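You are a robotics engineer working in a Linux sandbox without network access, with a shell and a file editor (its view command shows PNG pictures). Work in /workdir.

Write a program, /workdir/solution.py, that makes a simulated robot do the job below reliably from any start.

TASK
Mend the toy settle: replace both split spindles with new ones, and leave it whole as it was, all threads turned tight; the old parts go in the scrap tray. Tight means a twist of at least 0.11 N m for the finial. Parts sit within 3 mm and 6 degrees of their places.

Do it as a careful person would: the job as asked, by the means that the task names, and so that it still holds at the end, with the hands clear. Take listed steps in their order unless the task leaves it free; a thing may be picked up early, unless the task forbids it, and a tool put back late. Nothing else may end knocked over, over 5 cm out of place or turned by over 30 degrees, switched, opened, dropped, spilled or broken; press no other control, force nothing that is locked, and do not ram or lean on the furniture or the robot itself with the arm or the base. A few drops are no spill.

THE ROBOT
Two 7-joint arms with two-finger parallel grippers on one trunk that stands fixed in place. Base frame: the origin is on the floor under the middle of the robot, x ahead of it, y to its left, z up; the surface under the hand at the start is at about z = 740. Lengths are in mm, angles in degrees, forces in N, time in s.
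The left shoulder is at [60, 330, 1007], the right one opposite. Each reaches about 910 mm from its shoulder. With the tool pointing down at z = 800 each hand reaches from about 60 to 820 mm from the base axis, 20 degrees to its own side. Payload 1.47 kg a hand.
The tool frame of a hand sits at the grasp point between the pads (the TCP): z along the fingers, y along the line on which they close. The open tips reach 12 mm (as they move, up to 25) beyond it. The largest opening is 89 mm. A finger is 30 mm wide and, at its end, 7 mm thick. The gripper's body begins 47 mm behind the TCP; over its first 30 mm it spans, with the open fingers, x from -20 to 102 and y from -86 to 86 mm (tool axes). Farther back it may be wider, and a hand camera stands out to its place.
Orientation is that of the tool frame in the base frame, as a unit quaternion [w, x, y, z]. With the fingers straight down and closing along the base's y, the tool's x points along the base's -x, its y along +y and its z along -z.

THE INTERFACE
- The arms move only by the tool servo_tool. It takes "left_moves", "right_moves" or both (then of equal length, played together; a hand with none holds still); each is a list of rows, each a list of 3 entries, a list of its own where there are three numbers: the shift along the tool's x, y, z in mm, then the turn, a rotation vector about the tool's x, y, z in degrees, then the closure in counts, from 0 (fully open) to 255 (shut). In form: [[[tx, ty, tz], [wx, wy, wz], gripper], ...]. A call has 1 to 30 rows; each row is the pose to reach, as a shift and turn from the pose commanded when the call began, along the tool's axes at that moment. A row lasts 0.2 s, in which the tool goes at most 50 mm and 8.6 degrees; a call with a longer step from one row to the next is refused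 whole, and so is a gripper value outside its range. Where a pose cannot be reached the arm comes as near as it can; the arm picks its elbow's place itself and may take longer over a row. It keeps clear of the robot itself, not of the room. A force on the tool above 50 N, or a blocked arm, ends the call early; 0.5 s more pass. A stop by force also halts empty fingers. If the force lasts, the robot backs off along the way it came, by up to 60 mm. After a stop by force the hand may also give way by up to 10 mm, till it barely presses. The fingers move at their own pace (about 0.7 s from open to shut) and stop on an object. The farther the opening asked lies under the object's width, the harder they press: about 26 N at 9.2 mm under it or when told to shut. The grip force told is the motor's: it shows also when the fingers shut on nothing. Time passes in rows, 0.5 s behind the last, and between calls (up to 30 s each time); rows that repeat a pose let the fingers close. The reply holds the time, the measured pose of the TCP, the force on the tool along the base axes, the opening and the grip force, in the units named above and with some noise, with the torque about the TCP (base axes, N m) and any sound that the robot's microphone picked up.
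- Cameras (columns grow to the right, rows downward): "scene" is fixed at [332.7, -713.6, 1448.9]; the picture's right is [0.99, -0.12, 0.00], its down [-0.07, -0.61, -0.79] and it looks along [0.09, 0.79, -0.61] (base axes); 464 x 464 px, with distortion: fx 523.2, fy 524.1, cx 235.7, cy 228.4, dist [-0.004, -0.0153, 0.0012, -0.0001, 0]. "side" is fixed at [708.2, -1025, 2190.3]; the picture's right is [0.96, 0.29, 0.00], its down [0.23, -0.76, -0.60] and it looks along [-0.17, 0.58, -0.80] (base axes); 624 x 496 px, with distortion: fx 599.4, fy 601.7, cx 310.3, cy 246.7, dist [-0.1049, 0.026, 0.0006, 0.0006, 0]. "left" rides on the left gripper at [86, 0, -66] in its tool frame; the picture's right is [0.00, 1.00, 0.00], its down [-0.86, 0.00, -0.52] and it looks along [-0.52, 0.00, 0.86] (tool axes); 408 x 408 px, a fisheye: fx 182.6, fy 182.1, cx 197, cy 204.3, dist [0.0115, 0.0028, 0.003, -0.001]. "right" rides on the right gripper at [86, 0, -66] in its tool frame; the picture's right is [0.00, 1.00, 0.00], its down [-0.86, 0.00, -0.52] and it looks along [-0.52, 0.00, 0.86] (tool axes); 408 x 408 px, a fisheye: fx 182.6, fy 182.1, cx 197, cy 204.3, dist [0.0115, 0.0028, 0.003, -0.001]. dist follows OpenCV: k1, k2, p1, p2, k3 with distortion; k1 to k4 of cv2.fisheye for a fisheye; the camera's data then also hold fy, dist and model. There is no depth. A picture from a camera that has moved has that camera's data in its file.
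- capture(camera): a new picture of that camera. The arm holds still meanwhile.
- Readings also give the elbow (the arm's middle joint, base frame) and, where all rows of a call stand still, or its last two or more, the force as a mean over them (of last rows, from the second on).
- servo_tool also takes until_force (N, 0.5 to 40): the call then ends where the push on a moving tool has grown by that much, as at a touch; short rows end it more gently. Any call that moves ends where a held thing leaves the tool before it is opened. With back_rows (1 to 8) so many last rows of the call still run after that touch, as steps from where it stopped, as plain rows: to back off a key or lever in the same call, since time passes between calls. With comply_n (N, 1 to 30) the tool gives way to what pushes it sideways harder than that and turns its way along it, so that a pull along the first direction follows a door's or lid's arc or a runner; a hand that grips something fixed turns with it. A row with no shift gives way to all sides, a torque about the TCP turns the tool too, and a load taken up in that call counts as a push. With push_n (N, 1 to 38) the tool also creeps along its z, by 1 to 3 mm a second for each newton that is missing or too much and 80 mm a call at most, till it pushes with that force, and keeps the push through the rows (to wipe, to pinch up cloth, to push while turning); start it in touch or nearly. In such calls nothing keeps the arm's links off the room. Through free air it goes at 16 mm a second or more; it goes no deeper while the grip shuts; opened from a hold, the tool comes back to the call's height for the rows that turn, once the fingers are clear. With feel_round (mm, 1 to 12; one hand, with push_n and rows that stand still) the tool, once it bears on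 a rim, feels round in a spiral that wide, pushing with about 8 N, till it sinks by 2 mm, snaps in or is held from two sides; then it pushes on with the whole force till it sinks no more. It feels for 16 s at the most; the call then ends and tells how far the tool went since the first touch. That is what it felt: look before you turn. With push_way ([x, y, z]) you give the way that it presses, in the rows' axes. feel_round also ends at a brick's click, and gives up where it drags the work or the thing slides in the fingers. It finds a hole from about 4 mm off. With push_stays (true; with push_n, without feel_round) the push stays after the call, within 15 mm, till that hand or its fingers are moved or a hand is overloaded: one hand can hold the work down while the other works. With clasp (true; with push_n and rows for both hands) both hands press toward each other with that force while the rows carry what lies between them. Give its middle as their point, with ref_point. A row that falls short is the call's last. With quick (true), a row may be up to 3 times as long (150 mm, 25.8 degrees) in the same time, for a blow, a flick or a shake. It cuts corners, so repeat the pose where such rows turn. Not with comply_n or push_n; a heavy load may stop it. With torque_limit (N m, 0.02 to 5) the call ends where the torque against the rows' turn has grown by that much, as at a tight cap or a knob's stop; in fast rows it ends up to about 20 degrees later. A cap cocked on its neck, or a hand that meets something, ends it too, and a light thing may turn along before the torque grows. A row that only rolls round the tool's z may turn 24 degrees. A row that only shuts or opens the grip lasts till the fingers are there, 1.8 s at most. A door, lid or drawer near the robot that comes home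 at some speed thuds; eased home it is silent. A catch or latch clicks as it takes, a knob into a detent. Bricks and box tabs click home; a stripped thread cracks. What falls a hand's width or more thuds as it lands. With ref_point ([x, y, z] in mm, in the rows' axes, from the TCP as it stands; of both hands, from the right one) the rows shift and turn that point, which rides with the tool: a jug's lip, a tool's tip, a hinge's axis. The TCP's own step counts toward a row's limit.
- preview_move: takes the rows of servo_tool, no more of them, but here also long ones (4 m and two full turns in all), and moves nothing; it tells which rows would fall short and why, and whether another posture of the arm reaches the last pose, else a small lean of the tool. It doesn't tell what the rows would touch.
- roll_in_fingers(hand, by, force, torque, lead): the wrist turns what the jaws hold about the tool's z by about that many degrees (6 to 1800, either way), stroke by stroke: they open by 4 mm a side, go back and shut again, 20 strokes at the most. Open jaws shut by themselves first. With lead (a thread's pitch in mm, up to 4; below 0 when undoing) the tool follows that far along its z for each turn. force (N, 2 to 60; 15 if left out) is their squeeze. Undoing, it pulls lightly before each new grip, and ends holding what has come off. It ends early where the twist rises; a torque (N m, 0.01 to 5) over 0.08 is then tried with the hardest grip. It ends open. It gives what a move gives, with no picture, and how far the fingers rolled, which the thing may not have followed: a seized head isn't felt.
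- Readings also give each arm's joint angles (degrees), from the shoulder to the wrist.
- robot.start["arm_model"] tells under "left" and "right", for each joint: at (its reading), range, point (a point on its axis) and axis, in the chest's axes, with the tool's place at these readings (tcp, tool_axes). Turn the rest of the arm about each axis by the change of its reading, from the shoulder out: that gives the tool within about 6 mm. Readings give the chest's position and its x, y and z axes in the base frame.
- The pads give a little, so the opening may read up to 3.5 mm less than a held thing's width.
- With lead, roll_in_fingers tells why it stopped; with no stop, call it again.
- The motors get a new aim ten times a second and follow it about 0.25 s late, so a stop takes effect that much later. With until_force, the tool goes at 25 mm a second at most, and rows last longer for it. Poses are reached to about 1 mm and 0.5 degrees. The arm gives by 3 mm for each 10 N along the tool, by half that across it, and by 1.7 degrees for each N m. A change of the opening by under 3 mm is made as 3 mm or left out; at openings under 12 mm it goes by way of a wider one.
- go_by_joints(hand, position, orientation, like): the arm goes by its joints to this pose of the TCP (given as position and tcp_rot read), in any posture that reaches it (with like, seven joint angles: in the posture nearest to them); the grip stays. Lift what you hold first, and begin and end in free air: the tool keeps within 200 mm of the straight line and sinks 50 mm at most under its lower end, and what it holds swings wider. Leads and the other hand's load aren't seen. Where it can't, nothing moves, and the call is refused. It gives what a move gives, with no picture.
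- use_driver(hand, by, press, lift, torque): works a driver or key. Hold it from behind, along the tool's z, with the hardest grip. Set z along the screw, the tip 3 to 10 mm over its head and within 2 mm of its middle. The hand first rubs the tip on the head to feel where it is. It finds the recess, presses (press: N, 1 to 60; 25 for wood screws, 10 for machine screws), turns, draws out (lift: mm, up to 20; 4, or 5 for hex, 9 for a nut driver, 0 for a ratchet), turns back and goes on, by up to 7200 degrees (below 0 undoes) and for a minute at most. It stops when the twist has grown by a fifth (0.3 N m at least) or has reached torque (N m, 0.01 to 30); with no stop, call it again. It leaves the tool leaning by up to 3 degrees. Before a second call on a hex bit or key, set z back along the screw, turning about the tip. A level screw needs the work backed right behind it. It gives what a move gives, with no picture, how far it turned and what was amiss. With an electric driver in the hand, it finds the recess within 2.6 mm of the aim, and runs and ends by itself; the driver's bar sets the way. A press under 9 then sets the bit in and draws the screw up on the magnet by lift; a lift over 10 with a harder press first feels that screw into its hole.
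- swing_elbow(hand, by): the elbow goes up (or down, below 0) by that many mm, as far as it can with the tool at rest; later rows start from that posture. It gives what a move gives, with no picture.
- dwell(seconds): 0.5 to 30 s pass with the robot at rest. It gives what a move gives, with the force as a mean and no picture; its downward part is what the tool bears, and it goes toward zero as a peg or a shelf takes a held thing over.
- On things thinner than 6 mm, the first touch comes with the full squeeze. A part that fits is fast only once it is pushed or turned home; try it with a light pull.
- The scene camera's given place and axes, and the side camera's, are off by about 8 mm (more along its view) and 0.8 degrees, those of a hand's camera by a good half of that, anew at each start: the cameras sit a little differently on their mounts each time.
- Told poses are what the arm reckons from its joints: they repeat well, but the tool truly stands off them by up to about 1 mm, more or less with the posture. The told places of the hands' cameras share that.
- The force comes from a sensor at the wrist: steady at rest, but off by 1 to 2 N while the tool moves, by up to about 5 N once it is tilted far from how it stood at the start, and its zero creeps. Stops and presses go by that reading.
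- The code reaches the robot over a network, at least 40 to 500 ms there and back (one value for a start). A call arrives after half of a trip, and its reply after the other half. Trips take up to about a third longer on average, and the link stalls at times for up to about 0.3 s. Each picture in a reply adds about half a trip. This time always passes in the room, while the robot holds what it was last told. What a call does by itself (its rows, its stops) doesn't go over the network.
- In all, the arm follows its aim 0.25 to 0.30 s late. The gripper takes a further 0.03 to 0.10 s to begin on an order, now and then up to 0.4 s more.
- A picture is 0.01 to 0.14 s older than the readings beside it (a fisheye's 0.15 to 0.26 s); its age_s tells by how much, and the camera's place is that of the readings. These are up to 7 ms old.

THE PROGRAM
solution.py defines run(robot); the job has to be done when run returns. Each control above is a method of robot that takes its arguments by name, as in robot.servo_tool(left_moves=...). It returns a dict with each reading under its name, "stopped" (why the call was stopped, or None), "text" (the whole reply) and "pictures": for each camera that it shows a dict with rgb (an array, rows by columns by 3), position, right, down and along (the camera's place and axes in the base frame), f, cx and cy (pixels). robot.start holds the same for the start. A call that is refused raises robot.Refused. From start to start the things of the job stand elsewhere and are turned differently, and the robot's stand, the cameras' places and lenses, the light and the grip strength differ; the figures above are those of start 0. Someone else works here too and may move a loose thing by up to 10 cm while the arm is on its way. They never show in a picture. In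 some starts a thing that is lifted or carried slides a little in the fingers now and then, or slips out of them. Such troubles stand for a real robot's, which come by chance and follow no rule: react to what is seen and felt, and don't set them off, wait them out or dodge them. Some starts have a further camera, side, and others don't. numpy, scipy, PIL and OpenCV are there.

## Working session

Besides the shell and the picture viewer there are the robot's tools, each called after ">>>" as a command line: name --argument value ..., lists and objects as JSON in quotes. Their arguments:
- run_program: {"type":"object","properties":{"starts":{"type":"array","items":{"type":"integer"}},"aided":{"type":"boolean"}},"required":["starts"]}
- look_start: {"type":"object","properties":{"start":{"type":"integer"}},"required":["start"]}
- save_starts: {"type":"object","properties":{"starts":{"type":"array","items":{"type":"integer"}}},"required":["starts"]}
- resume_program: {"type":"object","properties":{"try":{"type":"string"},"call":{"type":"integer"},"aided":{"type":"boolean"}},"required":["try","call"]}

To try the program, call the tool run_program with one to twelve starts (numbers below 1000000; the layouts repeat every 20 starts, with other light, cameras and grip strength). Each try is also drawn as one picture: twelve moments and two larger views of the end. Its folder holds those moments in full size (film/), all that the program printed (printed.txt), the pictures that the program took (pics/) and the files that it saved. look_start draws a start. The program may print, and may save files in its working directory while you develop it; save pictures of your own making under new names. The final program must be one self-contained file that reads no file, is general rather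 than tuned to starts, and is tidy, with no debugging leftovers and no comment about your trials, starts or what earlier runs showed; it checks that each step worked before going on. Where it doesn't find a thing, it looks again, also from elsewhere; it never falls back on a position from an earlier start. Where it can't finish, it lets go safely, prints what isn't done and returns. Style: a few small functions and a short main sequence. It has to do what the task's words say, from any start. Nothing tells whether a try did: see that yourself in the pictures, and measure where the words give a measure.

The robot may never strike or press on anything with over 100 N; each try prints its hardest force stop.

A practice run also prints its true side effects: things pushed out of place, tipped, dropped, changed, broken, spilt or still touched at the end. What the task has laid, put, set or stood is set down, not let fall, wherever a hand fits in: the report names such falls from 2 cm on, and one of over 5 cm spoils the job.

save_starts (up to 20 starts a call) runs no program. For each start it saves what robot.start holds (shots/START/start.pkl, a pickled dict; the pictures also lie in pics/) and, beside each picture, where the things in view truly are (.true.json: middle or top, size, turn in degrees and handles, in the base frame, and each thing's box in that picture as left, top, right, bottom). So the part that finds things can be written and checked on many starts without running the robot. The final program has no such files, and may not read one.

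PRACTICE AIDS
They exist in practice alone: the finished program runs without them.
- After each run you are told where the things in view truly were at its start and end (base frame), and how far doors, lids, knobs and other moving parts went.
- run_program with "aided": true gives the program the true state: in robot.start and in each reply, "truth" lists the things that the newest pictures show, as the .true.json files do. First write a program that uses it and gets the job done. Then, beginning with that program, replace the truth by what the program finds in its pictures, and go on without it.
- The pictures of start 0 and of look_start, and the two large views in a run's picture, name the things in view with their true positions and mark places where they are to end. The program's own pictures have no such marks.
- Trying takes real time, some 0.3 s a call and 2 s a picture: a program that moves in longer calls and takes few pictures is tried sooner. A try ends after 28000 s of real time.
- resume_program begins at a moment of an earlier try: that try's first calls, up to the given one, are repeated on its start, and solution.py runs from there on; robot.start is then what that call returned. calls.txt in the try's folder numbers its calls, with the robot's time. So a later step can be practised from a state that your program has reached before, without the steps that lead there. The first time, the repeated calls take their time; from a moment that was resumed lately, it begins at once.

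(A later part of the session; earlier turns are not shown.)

```bash
cd /workdir/dev; sed -n '421,$p' task.py
```

```text
            raise Trouble("the rail has been moved", RAIL)
        hand.go(rail.at(0, 0, 120), attitude(rail.yaw() + 90))
        rail.pose = rail.confirm(hand.look())
        hand.ease(rail.at(0, 0, 34))
        rail.pose = rail.confirm(hand.look())
        grip(hand, RAIL, rail.pose)
        hand.shift(22 * UP)

    def see_held_rail(self, view):
        pose, _ = fit(LOOSE_RAIL, compose(view.tool, self.left.held), [view], (2, 5, 6, 5, 1, 1), WIDE)
        self.left.held = compose(inverse(view.tool), pose)

    def onto_studs(self, dx, dy):
        """Lowers the held rail till the studs are just inside it; False if one end of it comes to rest instead."""
        hand, settle = self.left, self.settle
        hand.go(*hand.holding(settle.at(*RAIL_WAY[3]), settle.pose[1]))
        view = hand.look()
        settle.pose = settle.confirm(view, SEAT_FRONT)
        self.see_held_rail(view)
        hand.ease(*hand.holding(settle.at(BACK + dx, dy, STUD_TOP + 6), settle.pose[1]))
        free = vec(*hand.read("ft_torque"))
        return not hand.touch(-10 * UP, step=1) and abs((hand.read("ft_torque") - free) @ settle.pose[1][:, 0]) < 0.1

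    def put_on_rail(self):
        hand, settle = self.left, self.settle
        if hand.load:
            self.see_held_rail(hover(hand, settle, (-130, 0, 250), 90))
        else:
            self.take_rail()
            hand.go(*hand.holding(settle.at(*RAIL_WAY[1]), settle.pose[1]))
            self.see_held_rail(hand.look())
        hand.go(*hand.holding(settle.at(*RAIL_WAY[2]), settle.pose[1]))
        free = hand.rest()
        if not any(self.onto_studs(*aside) for aside in ((0, 0), (1.2, 0), (-1.2, 0), (0, 1.2), (0, -1.2))):
            raise Trouble("the rail does not go over the studs")
        seated = hand.holding(settle.at(BACK, 0, RAIL_FOOT), settle.pose[1])[0][2]
        hand.touch((seated - 5 - hand.aim[0][2]) * UP, force=4)
        if hand.height() < seated + 10:
            hand.press(6)
        if hand.height() > seated + 3:
            hand.shift(25 * UP, step=5)
            if hand.rest() < free - 2:
                hand.shift(-25 * UP, step=5)
                hand.open(45)
            raise Trouble("the rail does not go down")
        hand.open(45)
        hand.go((*hand.aim[0][:2], 1010))
        settle.shape, self.rail = SETTLE, None

    # ------------------------------------------------------------ spindles

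    def pull_spindle(self, y):
        hand, settle = self.right, self.settle
        hand.open(OLD_SPINDLE.opening)
        hover(hand, settle, (-30, y, 260), 180, -20)
        axes = attitude(settle.yaw() + 180, -62)
        hand.travel(settle.at(BACK, y, 147) - 60 * axes[:, 2], axes)
        settle.confirm(hand.look())
        hand.ease(settle.at(BACK, y, 132) - 12 * axes[:, 2])
        grip(hand, OLD_SPINDLE, (settle.at(BACK, y, SEAT_TOP - TENON), settle.pose[1]))
        self.pulled.add(y)
        hand.ease(hand.aim[0] + 22 * UP)
        hand.go(settle.at(-12, y, 205), attitude(settle.yaw() + 180, -45))
        hand.go(settle.at(-20, -190, 170), attitude(settle.yaw() + 180, -10))

    def scrap_spindle(self, y, lane):
        hand, tray = self.right, self.tray
        if y not in self.pulled:
            self.pull_spindle(y)
        if hand.load:
            hover(hand, tray, (-30, 0, 190), 180, 10)
            hand.go(tray.at(0, lane, 130))
            tray.pose = tray.confirm(hand.look())
            set_down(hand, tray.at(0, lane, 36))
        for spot in ((-30, lane, 270), (-30, 45, 200), (-30, -45, 200)):
            view = hover(hand, tray, spot, 180, 10)
            if sum(map(self.in_tray, OLD_SPINDLE.sightings([view], tray.pose[0], 5.5, 70))) >= len(self.pulled):
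                return
        raise Trouble("the split spindle does not lie in the tray", OLD_SPINDLE)

    def in_tray(self, pose):
        """Whether a spindle lies in the tray with both its ends."""
        ends = self.tray.local(pose[0] + np.outer((8, SPINDLE_LENGTH - 8), pose[1][:, 2]))
        return bool(np.all(np.abs(ends) < (80, 50, 30)))

    def take_new_spindle(self, along):
        hand, settle = self.left, self.settle
        hand.open(36)
        if self.block is None:
            self.block = Thing("spindle block", BLOCK, 26, (56, 110), 0.42, settle.at(60, 240, 0), settle.yaw())
            hand.travel(self.block.at(0, 0, 300), attitude(settle.yaw() + 285))
            settle.seen_in(find(hand, self.block))
        block = self.block
        for height in (270, 165):
            hover(hand, block, (0, along, height), 285)
        hand.ease(block.at(0, along, 100))
        block.confirm(hand.look())
        grip(hand, NEW_SPINDLE, (block.at(0, along, 11), block.pose[1]))
        hand.ease(hand.aim[0] + 22 * UP)
        hand.go((*hand.aim[0][:2], TABLE + 225))

    def fit_spindle(self, y, along):
        hand, settle = self.left, self.settle
        if not hand.load:
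            self.take_new_spindle(along)
        hover(hand, settle, (120, 165, 225), 285)
        hand.go(settle.at(120, y, 205))
        hand.ease(settle.at(BACK, y, 197))
        settle.pose = settle.confirm(hand.look())
        feel_in(hand, settle.at(BACK, y, 177), settle.pose[1] @ (-8, 0, 0), 10)
        hand.press(7)
        hand.open(28)
        hand.go((*hand.aim[0][:2], 1005), step=20)
        if self.inspect()[y] != "sound":
            raise Trouble("the new spindle does not stand in its hole", NEW_SPINDLE)

    # ------------------------------------------------------------ parts that have gone astray

    def retrieve(self, part):
        """Gets a stray part back to where its step can go on: the rail to its spot, any other into its hand."""
        if part is FINIAL:
            return self.take_finial(tuple(self.settle.local(self.search(part)[0])[:2]))
        if part is RAIL:
            self.rail = None
        for _ in range(5):
            pose = self.search(part)
            hand, tool, opening, drag, square = self.best_way(part, pose)
            hand.open(opening)
            if drag.any():
                draw_out(hand, *tool, drag)
                continue
            self.pick_up(hand, *tool, part, pose)
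            if square:
                break
            self.lay_down(hand)
        else:
            raise Trouble(f"the {part.name} cannot be taken squarely")
        if part is NEW_SPINDLE or part is RAIL and pose[1][2, 2] < 0.7:
            hand = self.pass_over()
        if part is NEW_SPINDLE:
            hand.travel(self.settle.at(-100, 190, 225), attitude(self.settle.yaw() + 285))
        if part is RAIL:
            self.park_rail(hand)
            self.stand_by(hand)

    def search(self, part):
        """Looks all round the settle with both cameras, if need be a second time and from other sides."""
        settle, views = self.settle, []
        self.clear_hands()
        for again in (False, True):
            for hand in self.hands:
                for count, (x, y, yaw) in enumerate(LOOKOUTS[hand.side]):
                    axes = attitude(settle.yaw() + (180 if again else yaw))
                    (hand.go if count else hand.travel)(settle.at(x - 40 * again, y, 260), axes)
                    views.append(hand.look())
                self.stand_by(hand)
            if not again:
                settle.seen_in(views[0])
            for view in views if part is RAIL else ():
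                view.blank("green", settle.pose[0] + SEAT_BODY @ settle.pose[1].T)
            if part is FINIAL:
                poses = [pose for pose in part.sightings(views, settle.pose[0], SEAT_TOP, 110)
                         if all(np.linalg.norm(pose[0] - settle.at(*spot, SEAT_TOP)) > 12 for spot in self.parked)]
            else:
                poses = [pose for pose in part.sightings(views, settle.pose[0]) if not self.in_tray(pose)]
            if poses:
                return poses[0]
        raise Trouble(f"the {part.name} is not to be found")

    def clearance(self, points):
        """How near these points of a hand come to the table and to the things on it."""
        settle = self.settle
        blocks = [(settle, (0, 0, 78), (55, 125, 10)), (settle, NO, (44, 120, 68)), (settle, (BACK, 0, 0), (8, 116, STUD_TOP)),
                  (self.tray, NO, (80, 50, 30)), (self.rail, NO, (12, 125, 40)),
                  (self.block, NO, (28, 55, 26)), (self.block, NO, (8, 33, 120))]
        blocks += [(settle, (*spot, SEAT_TOP), (13, 13, 32)) for spot in self.parked]
        gaps = [np.max(np.abs(thing.local(points) - middle) - size, axis=1).min() for thing, middle, size in blocks if thing]
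        return min(*gaps, points[512:, 2].min() - TABLE)

    def best_way(self, part, pose):
        """The least awkward way to get at a lying part that is clear and in reach.

        Returns the hand, the tool's pose, the opening, the drag, and whether it is the right hand with a square grip.
        """
        ways = []
        for awkward, (place, axes), opening, drag in part.ways(pose):
            room = place + gripper_points(opening) @ axes.T
            gap = min(self.clearance(room), *(self.clearance(room + drag + lift * UP) for lift in (0, 20, 40, 60)))
            if gap > 1:
                cost = awkward + 10 / gap + max(np.max(self.settle.local(room) @ (1, 0, -1)) - 150, 0) / 15
                ways.append((cost + 3, self.left, (place, axes), opening, drag, False))
                if self.settle.local(place)[1] < FREE_SPOT[1] + 35:
                    ways.append((cost, self.right, (place, axes), opening, drag, not awkward))
        for _, hand, (place, axes), *rest in sorted(ways, key=first):
            wound_up = abs(wrap(lean_and_yaw(axes)[1] - hand.bearing(place))) < (60 if part is RAIL else 15)
            if not wound_up and all(hand.posture(vec(*place[:2], z), axes) is not None for z in (place[2], CARRY + 20)):
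                return hand, (place, axes), *rest
        raise Trouble(f"no hand can get at the {part.name}")

    def pick_up(self, hand, place, axes, part, pose):
        hand.travel((*place[:2], TABLE + 260), axes)
        hand.ease(place + 25 * UP)
        if hand.touch(-25 * UP, step=1):
            hand.shift(2 * UP)
        grip(hand, part, pose, 8, 20)
        hand.ease(hand.aim[0] + 20 * UP)
        if part is not RAIL or self.settle.local(place)[0] > -55:
            hand.rise(TABLE + 260)

    def lay_down(self, hand):
        """Lays the held part on the table in front of the settle, lengthwise with it."""
        settle, lying = self.settle, hand.load.lying(compose(hand.pose(), hand.held))
        tool = compose(inverse(lying), hand.pose())
        spot = RAIL_WAY[0][:2] if hand.load is RAIL else FREE_SPOT
        leans_across = hand.load is not RAIL and tool[1][1, 2] * hand.sign > 0.1
        hand.shift(settle.pose[1] @ (spot[0] - settle.local(lying[0])[0], 0, 0))
        set_down(hand, *compose((settle.at(*spot, 17), turn([0, 0, settle.yaw() + 180 * leans_across])), tool))

    def pass_over(self):
        """The right hand tips its part upright, and the left takes it from above; returns the left."""
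        giver, taker, part = self.right, self.left, self.right.load
        place, yaw = self.settle.at(-150, -40, 220), self.settle.yaw() + 110
        roll = -90 if part is RAIL else 0
        flip = part is RAIL and giver.held[1][1, 2] > 0
        giver.travel(place)
        giver.go(place, attitude(yaw - roll))
        giver.go(place, attitude(yaw, 90) @ turn([0, 0, roll]))
        if flip:
            giver.roll(180)
        pose = compose(giver.pose(), giver.held)
        axes = attitude(yaw + 90 if flip else yaw - 90)
        place = pose[0] + pose[1] @ part.middle + (30 * axes[:, 0] + 14 * UP if part is RAIL else 34.5 * UP)
        taker.open(part.opening + 10)
        taker.travel(place + 80 * UP, axes)
        taker.ease(place)
        grip(taker, part, pose, 3, 20)
        giver.open(part.opening)
        giver.shift(-70 * giver.aim[1][:, 2])
        self.stand_by(giver)
        return taker


def run(robot):
    job = Job(robot)
    steps = [("finding the split spindles", job.survey), ("taking the settle apart", job.take_apart),
             ("putting the split spindles in the tray", job.scrap_spindles),
             ("fitting the new spindles", job.fit_spindles), ("putting the rail and the finials back", job.put_together),
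             ("tightening the finials", job.finish)]
    for count, (_, step) in enumerate(steps):
        try:
            step()
        except (Trouble, robot.Refused) as why:
            print(f"Stopped: {why}. Not done: {', '.join(map(first, steps[count:]))}.")
            return job.let_go()
    print("The settle is mended.")
```

```bash
cd /workdir/dev; cat lg.py; cat debug.py; cat wrap.py; grep -n "does not take" ../runs/028_start3/log.txt ../runs/028_start17/log.txt | head; ls ../runs | tail -30
```

```text
import sys,re
# lg.py run from to : compact log
f,a,b=sys.argv[1],int(sys.argv[2]),int(sys.argv[3]); n=0
import glob
for l in open(glob.glob(f'/workdir/runs/{f}/log.txt')[0]):
    m=re.match(r'(\d+) ',l)
    if m: n=int(m.group(1))
    if a<=n<=b:
        if len(sys.argv)<5: l=re.sub(r' rt=\d+| el\[.*?\]| J\[.*?\]| q\[.*?\]','',l)
        l=re.sub(r'the commanded pose now.*|\{.seconds.: 0.5\}','',l).replace(', ',' ')
        print(l.rstrip()[:420])

import time as _time, pickle as _pickle
class Guard:
    """development wrapper: watchdog, log, saved pictures"""
    def __init__(s,robot,calls=500,secs=1200):
        s._r=robot; s._n=0; s._t0=_time.time(); s._calls=calls; s._secs=secs; s.Refused=robot.Refused; s.k=0; s.tag=''; s.extra=None; s.cur='left'
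        s.start=dict(robot.start)
        if 'left_position' not in s.start: s.start.update(robot.dwell(seconds=0.5))
        if 'arm_model' not in s.start: s.start['arm_model']={'left':{'point':[[60,330,0]]},'right':{'point':[[60,-330,0]]}}
        s.last=s.start; s.log=open('log.txt','w')
    def __getattr__(s,name):
        f=getattr(s._r,name)
        def call(**k):
            s._n+=1
            if s._n>s._calls or _time.time()-s._t0>s._secs: raise SystemExit('watchdog')
            rep=f(**k)
            if name=='capture':
                _pickle.dump({'pic':rep['pictures'][k['camera']],'cam':k['camera'],'truth':rep.get('truth'),'extra':getattr(s,'extra',None),'read':{a:b for a,b in s.last.items() if a!='pictures'}},open(f'snap_{s.k:03d}_{s.tag}.pkl','wb'))
                s.log.write(f'{s._n} capture {k["camera"]} snap_{s.k:03d}_{s.tag}\n'); s.k+=1; s.truth=rep.get('truth')
            elif 'left_position' in rep:
                s.last=rep
                for h in ('left','right'):
                    if h+'_moves' in k or k.get('hand')==h or name=='dwell' and h==s.cur:
                        s.cur=h
                        extra=' | '.join(l for l in rep['text'].split('\n') if not any(l.startswith(x) for x in('left_','right_','chest','t:','left joints allow','right joints allow')))
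                        opts={a:b for a,b in k.items() if not a.endswith('_moves') and a!='hand'}
                        s.log.write(f"{s._n} {name[:5]} {opts or ''} t={rep['t']} rt={_time.time()-s._t0:.0f} {h[0]} {rep[h+'_position']} q{rep[h+'_tcp_rot']} F{rep[h+'_ft_force']} T{rep[h+'_ft_torque']} w{rep[h+'_gripper_width']}/{rep[h+'_finger_force']} el{rep[h+'_elbow']} J{rep[h+'_joint angles']} {extra}\n")
            if rep.get('truth'):
                s.truth=rep['truth']
                line='; '.join('%s %s %s %s'%(t['name'][:6],[int(c) for c in t['centre']],int(t['yaw']),t['tilt']) for t in rep['truth'] if 'centre' in t and t['name'] in ALL+('spindle block','scrap tray'))
                items=set(line.split('; ')); new=items-getattr(s,'_seen',set()); s._seen=items
                if new: s.log.write('      T '+'; '.join(sorted(new))+'\n')
            s.log.flush()
            return rep
        return call
def snap(robot,cam,tag):
    _time.sleep(0.3); robot.tag=tag; return robot.capture(camera=cam)
def tr(rep,name): return [t for t in rep['truth'] if t['name']==name]
def ptruth(rep,*names):
    print('   ','; '.join('%s %s %s %s'%(t['name'][:8],t['centre'],t['yaw'],t['tilt']) for t in rep['truth'] if t['name'] in names))
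ALL=('finial','toy settle seat','crest rail','split spindle','cream spindle')
def settle_true(rep):
    P=np.array([t['centre'][:2] for t in rep['truth'] if 'spindle' in t['name'] and abs(t['centre'][2]-867)<2])
    s=tr(rep,'toy settle seat')[0]; yaw=s['yaw']+90
    B=turn([0,0,yaw]); c=np.array(s['centre'][:2]+[0])+B@[36,0,0]
    k=np.round((P-c[:2])@B[:2,1]/36)*36
    c[:2]=np.mean(np.vstack([P-k[:,None]*B[:2,1],c[:2]]),0)
    return c,yaw,B
def show(h,tag=''):
    print(tag,'t',h.reply['t'],h.read('position'),'F',h.read('ft_force'),'T',h.read('ft_torque'),'w',h.read('gripper_width'),h.read('finger_force'),'el',h.read('elbow'),'J',h.read('joint angles'),(h.reply['stopped'] or '')[:60])
def hands(robot):
    L,R=Hand(robot,'left'),Hand(robot,'right')
    for h in (L,R): h.closure=255 if h.read('finger_force')>5 else closure_for(h.read('gripper_width'))
    return L,R

import sys as _sys, traceback as _tb
_run, _fit = run, fit
_G = [None]
def _caller(skip=2):
    names=[f.name for f in _tb.extract_stack()[:-skip] if not f.name.startswith(('<','_')) and f.name not in('run','look','call','fit')]
    return '.'.join(names[-3:])
def fit(shape,pose,views,slack,*a,**k):
    p,s=_fit(shape,pose,views,slack,*a,**k)
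    name=[n for n in ('SETTLE','SEAT','SEAT_FRONT','LOOSE_RAIL','BLOCK','TRAY','KNOB') if globals()[n] is shape]
    if s>0.2 or not ('seen_in' in _caller() or 'sightings' in _caller()):
        _G[0].log.write('      fit %s %s %s %s %.2f%s\n'%(_caller().split('.')[-1],name[0] if name else '?',np.round(p[0],1).tolist(),np.round(turn_of(p[1]),1).tolist(),s,' mount %s'%np.round(views[0].hand.mount,2).tolist() if k.get('calibrate') else ''))
    return p,s
_look=Hand.look
def _look2(self):
    _G[0].tag=_caller(1); _G[0].extra={'mount':self.mount,'camera':self.camera}
    return _look(self)
Hand.look=_look2
_init=Trouble.__init__
def _tinit(self,*a):
    _init(self,*a); _G[0].log.write('!!! TROUBLE %s in %s\n'%(a[0],_caller(1))); print('   (trouble t=%s call %d: %s in %s)'%(_G[0].last['t'],_G[0]._n,a[0],_caller(1)))
Trouble.__init__=_tinit
def run(robot):
    _G[0]=Guard(robot,CALLS,SECS)
    _run(_G[0])
    print('t',_G[0].last['t'],'calls',_G[0]._n,'real',int(_time.time()-_G[0]._t0))
CALLS,SECS=1500,3600

_best=Job.best_way
def _best2(self,part,pose):
    m,A=part.lying(pose); T=[t for t in (_G[0].__dict__.get('truth') or []) if 'centre' in t]
    near=min(T,key=lambda t:np.linalg.norm(vec(*t['centre'])-m)) if T else None
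    print('   seen',part.name,self.settle.local(m).round(0),'yaw %.0f slope %.0f up %.2f'%(heading(A),np.degrees(np.arcsin(A[2,1])),pose[1][2,2]),near and (vec(*near['centre'])-m).round(1))
    hand,tool,op,drag,square=way=_best(self,part,pose)
    rel=compose(inverse((m,A)),tool); lean,yaw=lean_and_yaw(rel[1])
    print('   drag' if drag.any() else '   grip',hand.side,square,rel[0].round(0),'lean',lean.round(0),'yaw %.0f'%yaw,'call',_G[0]._n)
    return way
Job.best_way=_best2
../runs/028_start3/log.txt:679:!!! TROUBLE the finial does not take the thread in put_together.attempt.put_on_finial
../runs/028_start17/log.txt:1160:!!! TROUBLE the finial does not take the thread in put_together.attempt.put_on_finial
026_start3
026_start4
026_start6
026_start7
026_start8
026_start9
027_start0
027_start1
027_start11
027_start13
027_start15
027_start17
027_start2
027_start3
027_start4
027_start6
027_start8
027_start9
028_start0
028_start1
028_start11
028_start13
028_start15
028_start17
028_start2
028_start3
028_start4
028_start6
028_start8
028_start9
```

```bash
cd /workdir/dev; python3 lg.py 028_start3 358 402; echo; python3 lg.py 028_start17 612 650
```

```text
358 go_by {'position': [377.309814409785 -51.65158297857078 1055.0] 'orientation': [0.0 0.0007375181356711076 0.9999997280334628 0.0] 'like': [50.25094647994282 3.3280529552537095 -2.9840511775776005e-18 98.51849170842223 0.0022171464356085524 78.15656960690448 -129.8329651939367]} t=609.2 l [377.1 -52.0 1054.8] F[0.3 -0.1 0.3] T[0.01 0.03 0.0] w44.7/0.0
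359 servo  t=610.4 l [377.9 -50.7 1005.3] F[0.1 -0.1 0.0] T[0.01 0.0 0.01] w44.7/0.1
360 dwell  t=611.5 l [378.1 -51.1 1005.3] F[0.3 -0.5 0.4] T[0.06 0.02 0.02] w44.7/0.0
361 capture left snap_054_take_finial.hover.find
      fit seen_in SETTLE [411.2 40.5 740.0] [0.0 0.0 0.0] 0.71
      fit seen_in SETTLE [411.2 40.5 740.0] [0.0 0.0 0.0] 0.71
      fit seen_in SETTLE [411.2 40.4 740.0] [0.0 0.0 0.0] 0.71
362 servo {'until_force': 5} t=617.0 l [378.7 -51.7 900.0] F[0.3 -0.4 0.5] T[0.05 0.02 0.01] w44.7/0.1
      T scrap  [575 -246 755] -70 0
363 dwell  t=618.1 l [378.8 -51.8 900.4] F[0.3 -0.2 0.5] T[0.03 0.02 0.01] w44.7/0.0
364 capture left snap_055_put_on_finial.take_finial.standing_finial
      fit standing_finial KNOB [379.4 -51.2 828.0] [0.0 -0.0 0.0] 0.98
365 servo {'until_force': 5} t=620.8 l [379.2 -51.1 856.8] F[0.4 -0.4 0.2] T[0.04 0.03 0.01] w44.7/0.1
366 servo  t=622.1 l [379.2 -51.1 857.0] F[0.3 -0.3 0.7] T[0.01 0.02 0.01] w24.9/27.7
367 servo  t=623.4 l [379.6 -50.7 877.0] F[0.2 -0.2 0.3] T[0.03 0.01 0.01] w24.9/27.6
      T finial [379 -51 864] 131 0
368 servo  t=627.0 l [379.3 -51.5 1002.2] F[0.3 -0.3 -0.1] T[0.02 0.02 0.01] w24.9/27.8
      T finial [378 -52 989] 131 0
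369 servo  t=632.3 l [379.6 -51.4 1002.1] F[0.5 -0.5 0.4] T[0.07 0.06 0.02] w24.9/27.9
      T finial [379 -51 989] 46 0
370 servo  t=634.4 l [447.7 -67.3 1001.9] F[0.2 -0.5 0.1] T[0.06 0.02 0.01] w24.9/28.0
      T finial [447 -67 989] 46 0; scrap  [575 -246 755] -70 0
371 dwell  t=635.5 l [447.3 -67.5 1002.0] F[0.1 -0.2 0.1] T[0.02 0.01 0.01] w24.9/27.6
372 capture left snap_056_put_on_finial.hover.find
      fit seen_in SETTLE [411.1 40.7 740.0] [0.0 0.0 -0.1] 0.56
      fit seen_in SETTLE [411.1 40.7 740.0] [-0.0 0.0 -0.1] 0.56
      fit seen_in SETTLE [411.1 40.7 740.0] [-0.0 0.0 -0.1] 0.56
      fit seen_in SETTLE [410.8 -2.2 740.0] [-0.0 0.0 -0.1] 0.26
373 dwell  t=637.0 l [447.3 -67.5 1002.0] F[0.3 -0.2 0.0] T[0.02 0.03 0.01] w24.9/28.2
374 servo {'until_force': 5} t=638.5 l [451.2 -67.5 986.8] F[0.1 -0.4 0.4] T[0.06 0.0 0.01] w24.9/28.1
      T finial [451 -67 974] 46 0
375 servo {'until_force': 3.0} t=643.0 l [451.5 -67.5 972.1] F[-0.1 -0.4 0.8] T[0.06 -0.02 0.01] w24.9/27.9 stopped in row 19 (left hand): the force on the tool changed by as much as was asked;
      T finial [451 -67 959] 46 0
376 servo  t=644.3 l [451.4 -66.9 976.8] F[0.2 -0.2 0.0] T[0.02 0.01 0.01] w24.9/28.0
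      T finial [451 -67 964] 46 0
377 servo  t=645.6 l [446.8 -67.3 977.1] F[0.4 -0.1 0.2] T[0.01 0.03 0.02] w24.9/27.9
      T finial [446 -67 964] 46 0
378 servo {'until_force': 3.0} t=648.1 l [446.5 -67.3 969.3] F[0.7 -2.0 -2.0] T[-0.07 0.04 0.03] w24.9/28.4 stopped in row 10 (left hand): the force on the tool changed by as much as was asked;
      T cream  [446 -32 868] -91 0; cream  [446 112 868] -90 0; cream  [446 40 868] -90 0; cream  [446 5 868] -90 0; cream  [446 76 868] -90 0; crest  [447 41 928] -90 0; finial [446 -67 957] 46 0; toy se [410 40 842] -90 0
379 servo {'torque_limit': 0.08} t=651.4 l [446.7 -67.3 970.2] F[0.7 -0.7 -0.1] T[0.03 0.05 0.01] w24.9/27.5
      T cream  [446 -32 867] -91 0; cream  [446 112 867] -90 0; cream  [446 4 867] -90 0; cream  [446 40 867] -90 0; cream  [447 76 867] -90 0; crest  [447 40 928] -90 0; finial [379 132 844] 111 0; finial [446 -68 957] 124 1; toy se [410 40 841] -90 0
380 servo  t=652.7 l [446.5 -66.9 973.4] F[0.3 -0.1 0.2] T[0.01 0.02 0.01] w24.9/28.2
      T finial [446 -68 960] 124 1
381 dwell  t=653.8 l [446.5 -67.0 973.3] F[0.1 -0.3 0.1] T[0.04 -0.01 0.01] w24.9/27.6
!!! TROUBLE the finial does not take the thread in put_together.attempt.put_on_finial
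382 servo  t=656.3 l [446.5 -67.2 1055.8] F[0.5 -0.4 0.0] T[0.04 0.06 0.02] w24.9/27.8
      T finial [445 -68 1043] 124 1
383 servo  t=661.8 l [446.7 -67.4 1055.6] F[0.0 -0.6 0.1] T[0.09 -0.01 0.01] w24.9/27.4
      T finial [446 -68 1043] 45 1
384 servo  t=663.0 l [446.8 -67.1 1054.9] F[0.4 -0.2 0.4] T[0.03 0.04 0.01] w24.9/28.3
      T finial [446 -67 1042] 45 1
385 servo  t=664.9 l [446.9 -67.5 1002.1] F[0.4 -0.4 0.5] T[0.04 0.04 0.01] w24.9/28.1
      T finial [446 -68 989] 45 1; scrap  [575 -246 755] -70 0
386 dwell  t=666.0 l [446.9 -67.6 1001.8] F[0.3 -0.2 0.1] T[0.01 0.01 0.02] w24.9/28.0
387 capture left snap_057_put_on_finial.hover.find
      fit seen_in SETTLE [411.2 41.4 740.0] [0.0 0.0 -0.2] 0.57
      fit seen_in SETTLE [411.2 41.4 740.0] [-0.0 0.0 -0.2] 0.57
      fit seen_in SETTLE [411.1 -1.6 740.0] [0.0 0.0 -0.1] 0.26
      fit seen_in SETTLE [411.1 -1.6 740.0] [-0.0 0.0 -0.1] 0.27
388 dwell  t=667.6 l [446.9 -67.6 1001.8] F[0.3 -0.4 0.1] T[0.04 0.01 0.01] w24.9/27.5
389 servo {'until_force': 5} t=669.0 l [451.8 -66.1 987.0] F[0.4 -0.4 0.4] T[0.05 0.04 0.02] w24.9/28.2
      T finial [451 -66 974] 45 1
390 servo {'until_force': 3.0} t=673.1 l [451.6 -66.4 972.1] F[0.4 -0.1 0.8] T[0.0 0.02 0.01] w24.9/28.5 stopped in row 17 (left hand): the force on the tool changed by as much as was asked;
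      T finial [451 -66 959] 45 1
391 servo  t=674.4 l [451.5 -66.6 977.6] F[0.3 -0.3 0.2] T[0.04 0.02 0.01] w24.9/27.8
      T finial [451 -66 965] 45 1
392 servo  t=675.7 l [446.6 -66.9 976.9] F[0.2 -0.3 0.1] T[0.05 0.01 0.0] w24.9/28.0
      T finial [446 -67 964] 45 1
393 servo {'until_force': 3.0} t=678.5 l [446.7 -67.2 968.7] F[0.4 -0.8 0.9] T[0.0 0.02 0.01] w24.4/27.5 stopped in row 11 (left hand): the force on the tool changed by as much as was asked;
      T cream  [446 41 867] -90 0; cream  [446 5 867] -90 0; cream  [447 -31 867] -91 0; crest  [447 41 928] -90 0; finial [446 -67 956] 44 0; toy se [410 41 841] -90 0
394 servo {'torque_limit': 0.08} t=681.8 l [447.1 -67.0 968.0] F[0.8 0.1 -0.2] T[0.02 0.03 0.03] w24.4/27.7
      T cream  [447 -32 867] -91 0; finial [446 -67 955] 123 0
395 servo  t=683.1 l [447.0 -66.5 969.6] F[0.0 0.5 -4.6] T[-0.09 0.03 0.0] w24.4/28.3
      T cream  [446 -32 869] -91 0; cream  [446 40 868] -90 0; cream  [446 5 868] -90 0; cream  [447 112 868] -90 0; cream  [447 76 868] -90 0; crest  [447 41 929] -90 0; finial [446 -67 957] 123 0; toy se [410 40 842] -90 0
396 dwell  t=684.2 l [447.2 -66.8 970.0] F[0.0 0.2 -4.4] T[-0.09 0.04 0.01] w24.4/28.1
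      T cream  [446 4 869] -90 0; toy se [411 40 842] -90 0
397 servo  t=685.5 l [447.4 -67.2 968.6] F[0.8 -2.5 -0.7] T[0.04 0.08 0.03] w24.4/27.9
      T cream  [447 -32 868] -91 0; cream  [447 4 868] -90 0; cream  [447 40 868] -90 0; crest  [447 40 928] -90 0; finial [447 -68 956] 123 0
398 servo  t=689.0 l [447.0 -66.5 968.4] F[0.3 0.0 0.1] T[-0.01 0.0 0.01] w38.0/0.1
      T cream  [446 5 867] -90 0; cream  [447 -32 867] -91 0; cream  [447 112 867] -90 0; cream  [447 40 867] -90 0; cream  [447 76 867] -90 0; crest  [447 41 928] -90 0; finial [446 -68 955] 122 0; toy se [411 40 841] -90 0
399 servo {'torque_limit': 0.08} t=692.9 l [446.7 -66.2 967.6] F[-0.8 1.1 0.3] T[0.0 0.01 -0.01] w24.9/28.0
      T cream  [447 -31 868] -91 0; cream  [447 113 868] -90 0; cream  [447 41 868] -90 0; cream  [447 5 868] -90 0; cream  [447 77 868] -90 0; finial [379 133 844] 111 0; finial [447 -67 954] -159 0; toy se [411 41 842] -90 0
400 servo  t=696.5 l [447.2 -66.2 967.1] F[0.3 -0.1 0.1] T[0.01 0.01 0.0] w38.0/0.0
      T cream  [446 41 867] -90 0; cream  [446 5 867] -90 0; cream  [447 -31 867] -91 0; cream  [447 113 867] -90 0; cream  [447 77 867] -90 0; finial [446 -67 954] -159 0; toy se [411 41 841] -90 0
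401 servo {'torque_limit': 0.08} t=700.4 l [447.0 -66.2 966.4] F[0.1 0.3 0.2] T[-0.01 0.01 0.03] w24.4/27.7
      T cream  [447 41 867] -90 0; cream  [447 5 867] -90 0; finial [447 -67 954] -81 0
402 servo  t=704.2 l [446.9 -66.7 966.8] F[0.4 -0.5 0.2] T[0.05 0.04 0.02] w38.0/0.0

612 capture left snap_093_take_finial.hover.find
      fit seen_in SETTLE [458.7 141.0 740.0] [-0.0 0.0 0.2] 0.75
      fit seen_in SETTLE [458.7 141.0 740.0] [0.0 0.0 0.2] 0.75
      fit seen_in SETTLE [458.7 141.0 740.0] [0.0 0.0 0.2] 0.75
      fit seen_in SETTLE [458.8 121.3 740.0] [0.0 0.0 0.2] 0.42
613 servo {'until_force': 5} t=1217.4 l [424.9 232.8 900.1] F[-0.3 -1.2 0.0] T[0.17 -0.07 0.01] w45.2/0.0
614 dwell  t=1218.7 l [425.1 232.7 900.4] F[-0.3 -1.2 0.0] T[0.17 -0.07 0.01] w45.2/0.0
615 capture left snap_094_put_on_finial.take_finial.standing_finial
      fit standing_finial KNOB [426.9 232.1 828.0] [-0.0 -0.0 -0.0] 0.96
616 servo {'until_force': 5} t=1221.8 l [427.0 232.5 856.9] F[-0.4 -0.7 -0.4] T[0.09 -0.08 0.0] w45.2/0.0
617 servo  t=1223.5 l [426.9 232.5 857.1] F[-0.3 -0.6 -0.5] T[0.08 -0.06 0.0] w24.5/27.4
      T finial [426 233 844] 103 0
618 servo  t=1224.9 l [427.3 232.1 877.8] F[-0.2 -0.9 -0.7] T[0.12 -0.04 0.0] w24.5/28.1
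      T finial [427 233 865] 103 0
619 servo  t=1228.7 l [427.5 232.4 1002.1] F[-0.7 -0.8 -0.7] T[0.11 -0.12 0.0] w24.5/27.5
      T finial [426 233 989] 103 0
620 servo  t=1234.7 l [426.5 231.9 1001.4] F[-0.2 -0.7 -0.2] T[0.1 -0.06 0.0] w24.5/28.0
      T finial [426 233 989] 49 0
621 swing {'by': 150} t=1236.0 l [426.7 232.3 1001.6] F[-0.1 -0.7 -0.5] T[0.09 -0.04 0.0] w24.5/28.1 left hand out of reach approached as far as the arm can: row 1
      T finial [426 234 989] 49 0
622 servo  t=1238.0 l [494.4 249.0 1002.2] F[-0.4 -0.4 0.1] T[0.04 -0.08 0.0] w24.5/27.8
      T finial [494 250 990] 49 0
623 dwell  t=1239.3 l [494.1 249.1 1002.0] F[-0.3 -0.4 -0.1] T[0.04 -0.07 0.0] w24.5/28.1
      T finial [494 250 989] 49 0
624 capture left snap_095_put_on_finial.hover.find
      fit seen_in SETTLE [458.5 141.0 740.0] [-0.0 0.0 0.3] 0.55
      fit seen_in SETTLE [458.5 141.0 740.0] [-0.0 -0.0 0.3] 0.55
625 dwell  t=1241.3 l [494.1 249.1 1002.0] F[-0.4 -0.4 -0.1] T[0.04 -0.08 0.01] w24.5/27.7
626 servo {'until_force': 5} t=1242.9 l [496.4 252.6 986.4] F[-0.4 -0.4 -0.1] T[0.05 -0.08 0.01] w24.5/28.1
      T finial [496 254 973] 49 0
627 servo {'until_force': 3.0} t=1247.2 l [497.4 252.5 971.9] F[-0.1 -0.4 0.5] T[0.06 -0.04 0.01] w24.5/27.3 stopped in row 17 (left hand): the force on the tool changed by as much as was asked;
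      T finial [497 254 959] 49 0
628 servo  t=1248.6 l [497.1 252.5 976.5] F[-0.4 -0.6 -0.3] T[0.08 -0.08 0.0] w24.5/27.4
      T finial [497 254 964] 49 0
629 servo  t=1250.0 l [493.2 249.2 977.0] F[-0.4 -0.2 0.2] T[0.02 -0.07 0.01] w24.5/28.0
      T finial [493 250 964] 49 0
630 servo {'until_force': 3.0} t=1252.8 l [494.0 248.9 969.1] F[-1.0 -0.1 -1.0] T[0.01 -0.15 0.01] w24.5/27.5 stopped in row 10 (left hand): the force on the tool changed by as much as was asked;
      T cream  [494 214 867] -89 0; cream  [495 107 867] -89 0; cream  [495 179 867] -90 0; cream  [496 70 867] -90 0; crest  [495 143 928] -89 0; finial [493 250 956] 49 0; finial [496 35 950] 36 0; toy se [459 142 841] -89 0
631 servo {'torque_limit': 0.08} t=1256.8 l [493.7 248.8 969.9] F[0.2 -0.1 -0.3] T[0.07 -0.06 0.01] w24.5/28.1
      T cream  [495 106 867] -89 0; cream  [495 178 867] -90 0; crest  [495 142 928] -89 0; finial [493 249 957] 127 2; finial [496 34 950] 36 0; toy se [459 141 841] -89 0
632 servo  t=1258.2 l [493.4 249.0 974.1] F[-0.1 -0.8 -0.4] T[0.11 -0.03 0.01] w24.5/27.6
      T finial [493 250 961] 127 2
633 dwell  t=1259.5 l [493.5 249.0 973.9] F[-0.1 -0.9 -0.4] T[0.12 -0.04 0.01] w24.5/27.5
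!!! TROUBLE the finial does not take the thread in put_together.attempt.put_on_finial
634 servo  t=1262.1 l [493.7 249.1 1055.3] F[-0.4 -0.6 0.1] T[0.08 -0.09 0.0] w24.5/27.8
      T finial [493 250 1042] 127 2
635 servo  t=1267.8 l [494.1 248.9 1055.5] F[-0.2 -0.5 0.1] T[0.05 -0.06 0.0] w24.5/28.2
      T finial [494 250 1040] 51 2
636 servo  t=1269.2 l [494.2 249.0 1055.6] F[-0.3 -0.4 0.2] T[0.05 -0.07 0.0] w24.5/28.1
637 servo  t=1271.3 l [493.6 249.3 1001.7] F[-0.3 -0.8 0.1] T[0.1 -0.08 0.01] w24.5/27.6
      T finial [493 251 986] 51 2
638 dwell  t=1272.6 l [493.6 249.4 1001.9] F[-0.4 -0.8 0.1] T[0.11 -0.09 0.01] w24.5/27.9
639 capture left snap_096_put_on_finial.hover.find
      fit seen_in SETTLE [458.2 140.4 740.0] [-0.0 -0.0 0.6] 0.56
      fit seen_in SETTLE [458.2 140.4 740.0] [-0.0 -0.0 0.6] 0.56
640 dwell  t=1274.6 l [493.6 249.4 1001.8] F[-0.2 -0.9 0.1] T[0.12 -0.07 0.01] w24.5/27.8
641 servo {'until_force': 5} t=1276.2 l [496.5 251.8 986.7] F[-0.5 -0.7 0.3] T[0.09 -0.09 0.01] w24.5/28.1
      T finial [496 253 971] 51 2
642 servo {'until_force': 3.0} t=1279.8 l [496.5 252.2 974.3] F[-0.2 -0.5 0.3] T[0.06 -0.09 0.01] w24.5/27.6 stopped in row 14 (left hand): the force on the tool changed by as much as was asked;
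      T finial [496 254 959] 51 2
643 servo  t=1281.3 l [496.7 252.4 979.2] F[-0.4 -0.4 0.2] T[0.05 -0.09 0.0] w24.5/27.9
      T finial [496 254 964] 51 2
644 servo  t=1282.7 l [493.3 248.2 979.5] F[-0.2 -0.7 -0.3] T[0.09 -0.05 0.01] w24.5/27.6
      T finial [493 250 964] 51 2
645 servo {'until_force': 3.0} t=1285.8 l [493.0 248.9 971.5] F[0.2 -0.6 0.5] T[0.11 0.0 0.0] w24.5/28.0 stopped in row 11 (left hand): the force on the tool changed by as much as was asked;
      T cream  [493 214 867] -89 0; cream  [494 142 867] -89 0; cream  [494 178 867] -90 0; cream  [496 70 867] -89 0; crest  [494 143 928] -89 0; finial [493 250 956] 52 0; finial [496 34 950] 37 0; toy se [459 142 841] -89 0
646 servo {'torque_limit': 0.08} t=1290.0 l [493.0 248.5 970.5] F[1.0 0.2 -0.7] T[0.12 -0.05 0.03] w24.5/27.6
      T cream  [493 213 868] -89 0; cream  [494 141 868] -89 0; cream  [494 177 868] -90 0; cream  [495 105 868] -89 0; cream  [496 69 868] -90 0; crest  [494 141 928] -89 0; finial [492 249 955] 130 0; finial [496 33 950] 37 0; toy se [458 140 842] -89 0
647 servo  t=1291.5 l [492.5 248.1 972.1] F[-0.6 -1.5 -4.5] T[0.23 -0.07 0.01] w24.5/28.0
      T cream  [493 213 869] -89 0; cream  [494 177 869] -89 0; cream  [496 69 868] -89 0; crest  [494 141 929] -89 0; finial [492 249 957] 130 0; toy se [458 141 842] -89 0
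648 dwell  t=1292.8 l [492.9 248.3 972.5] F[-0.6 -1.6 -4.5] T[0.21 -0.06 0.02] w24.5/27.8
      T cream  [494 141 869] -89 0; cream  [494 177 869] -90 0; cream  [495 106 868] -89 0
649 servo  t=1294.2 l [493.4 249.2 970.6] F[0.8 1.5 -0.4] T[0.07 -0.03 0.01] w24.5/28.1
      T cream  [493 213 867] -89 0; cream  [494 142 867] -89 0; cream  [494 178 867] -90 0; cream  [495 106 867] -89 0; cream  [496 69 867] -90 0; crest  [494 142 928] -89 0; finial [493 250 955] 130 0; finial [496 34 950] 36 0; toy se [459 141 841] -89 0
650 servo  t=1298.1 l [493.0 248.5 970.5] F[-0.2 -0.6 0.2] T[0.08 -0.06 0.01] w38.1/0.1
      T finial [493 250 955] 129 0; finial [496 34 950] 37 0; toy se [458 141 841] -89 0
```

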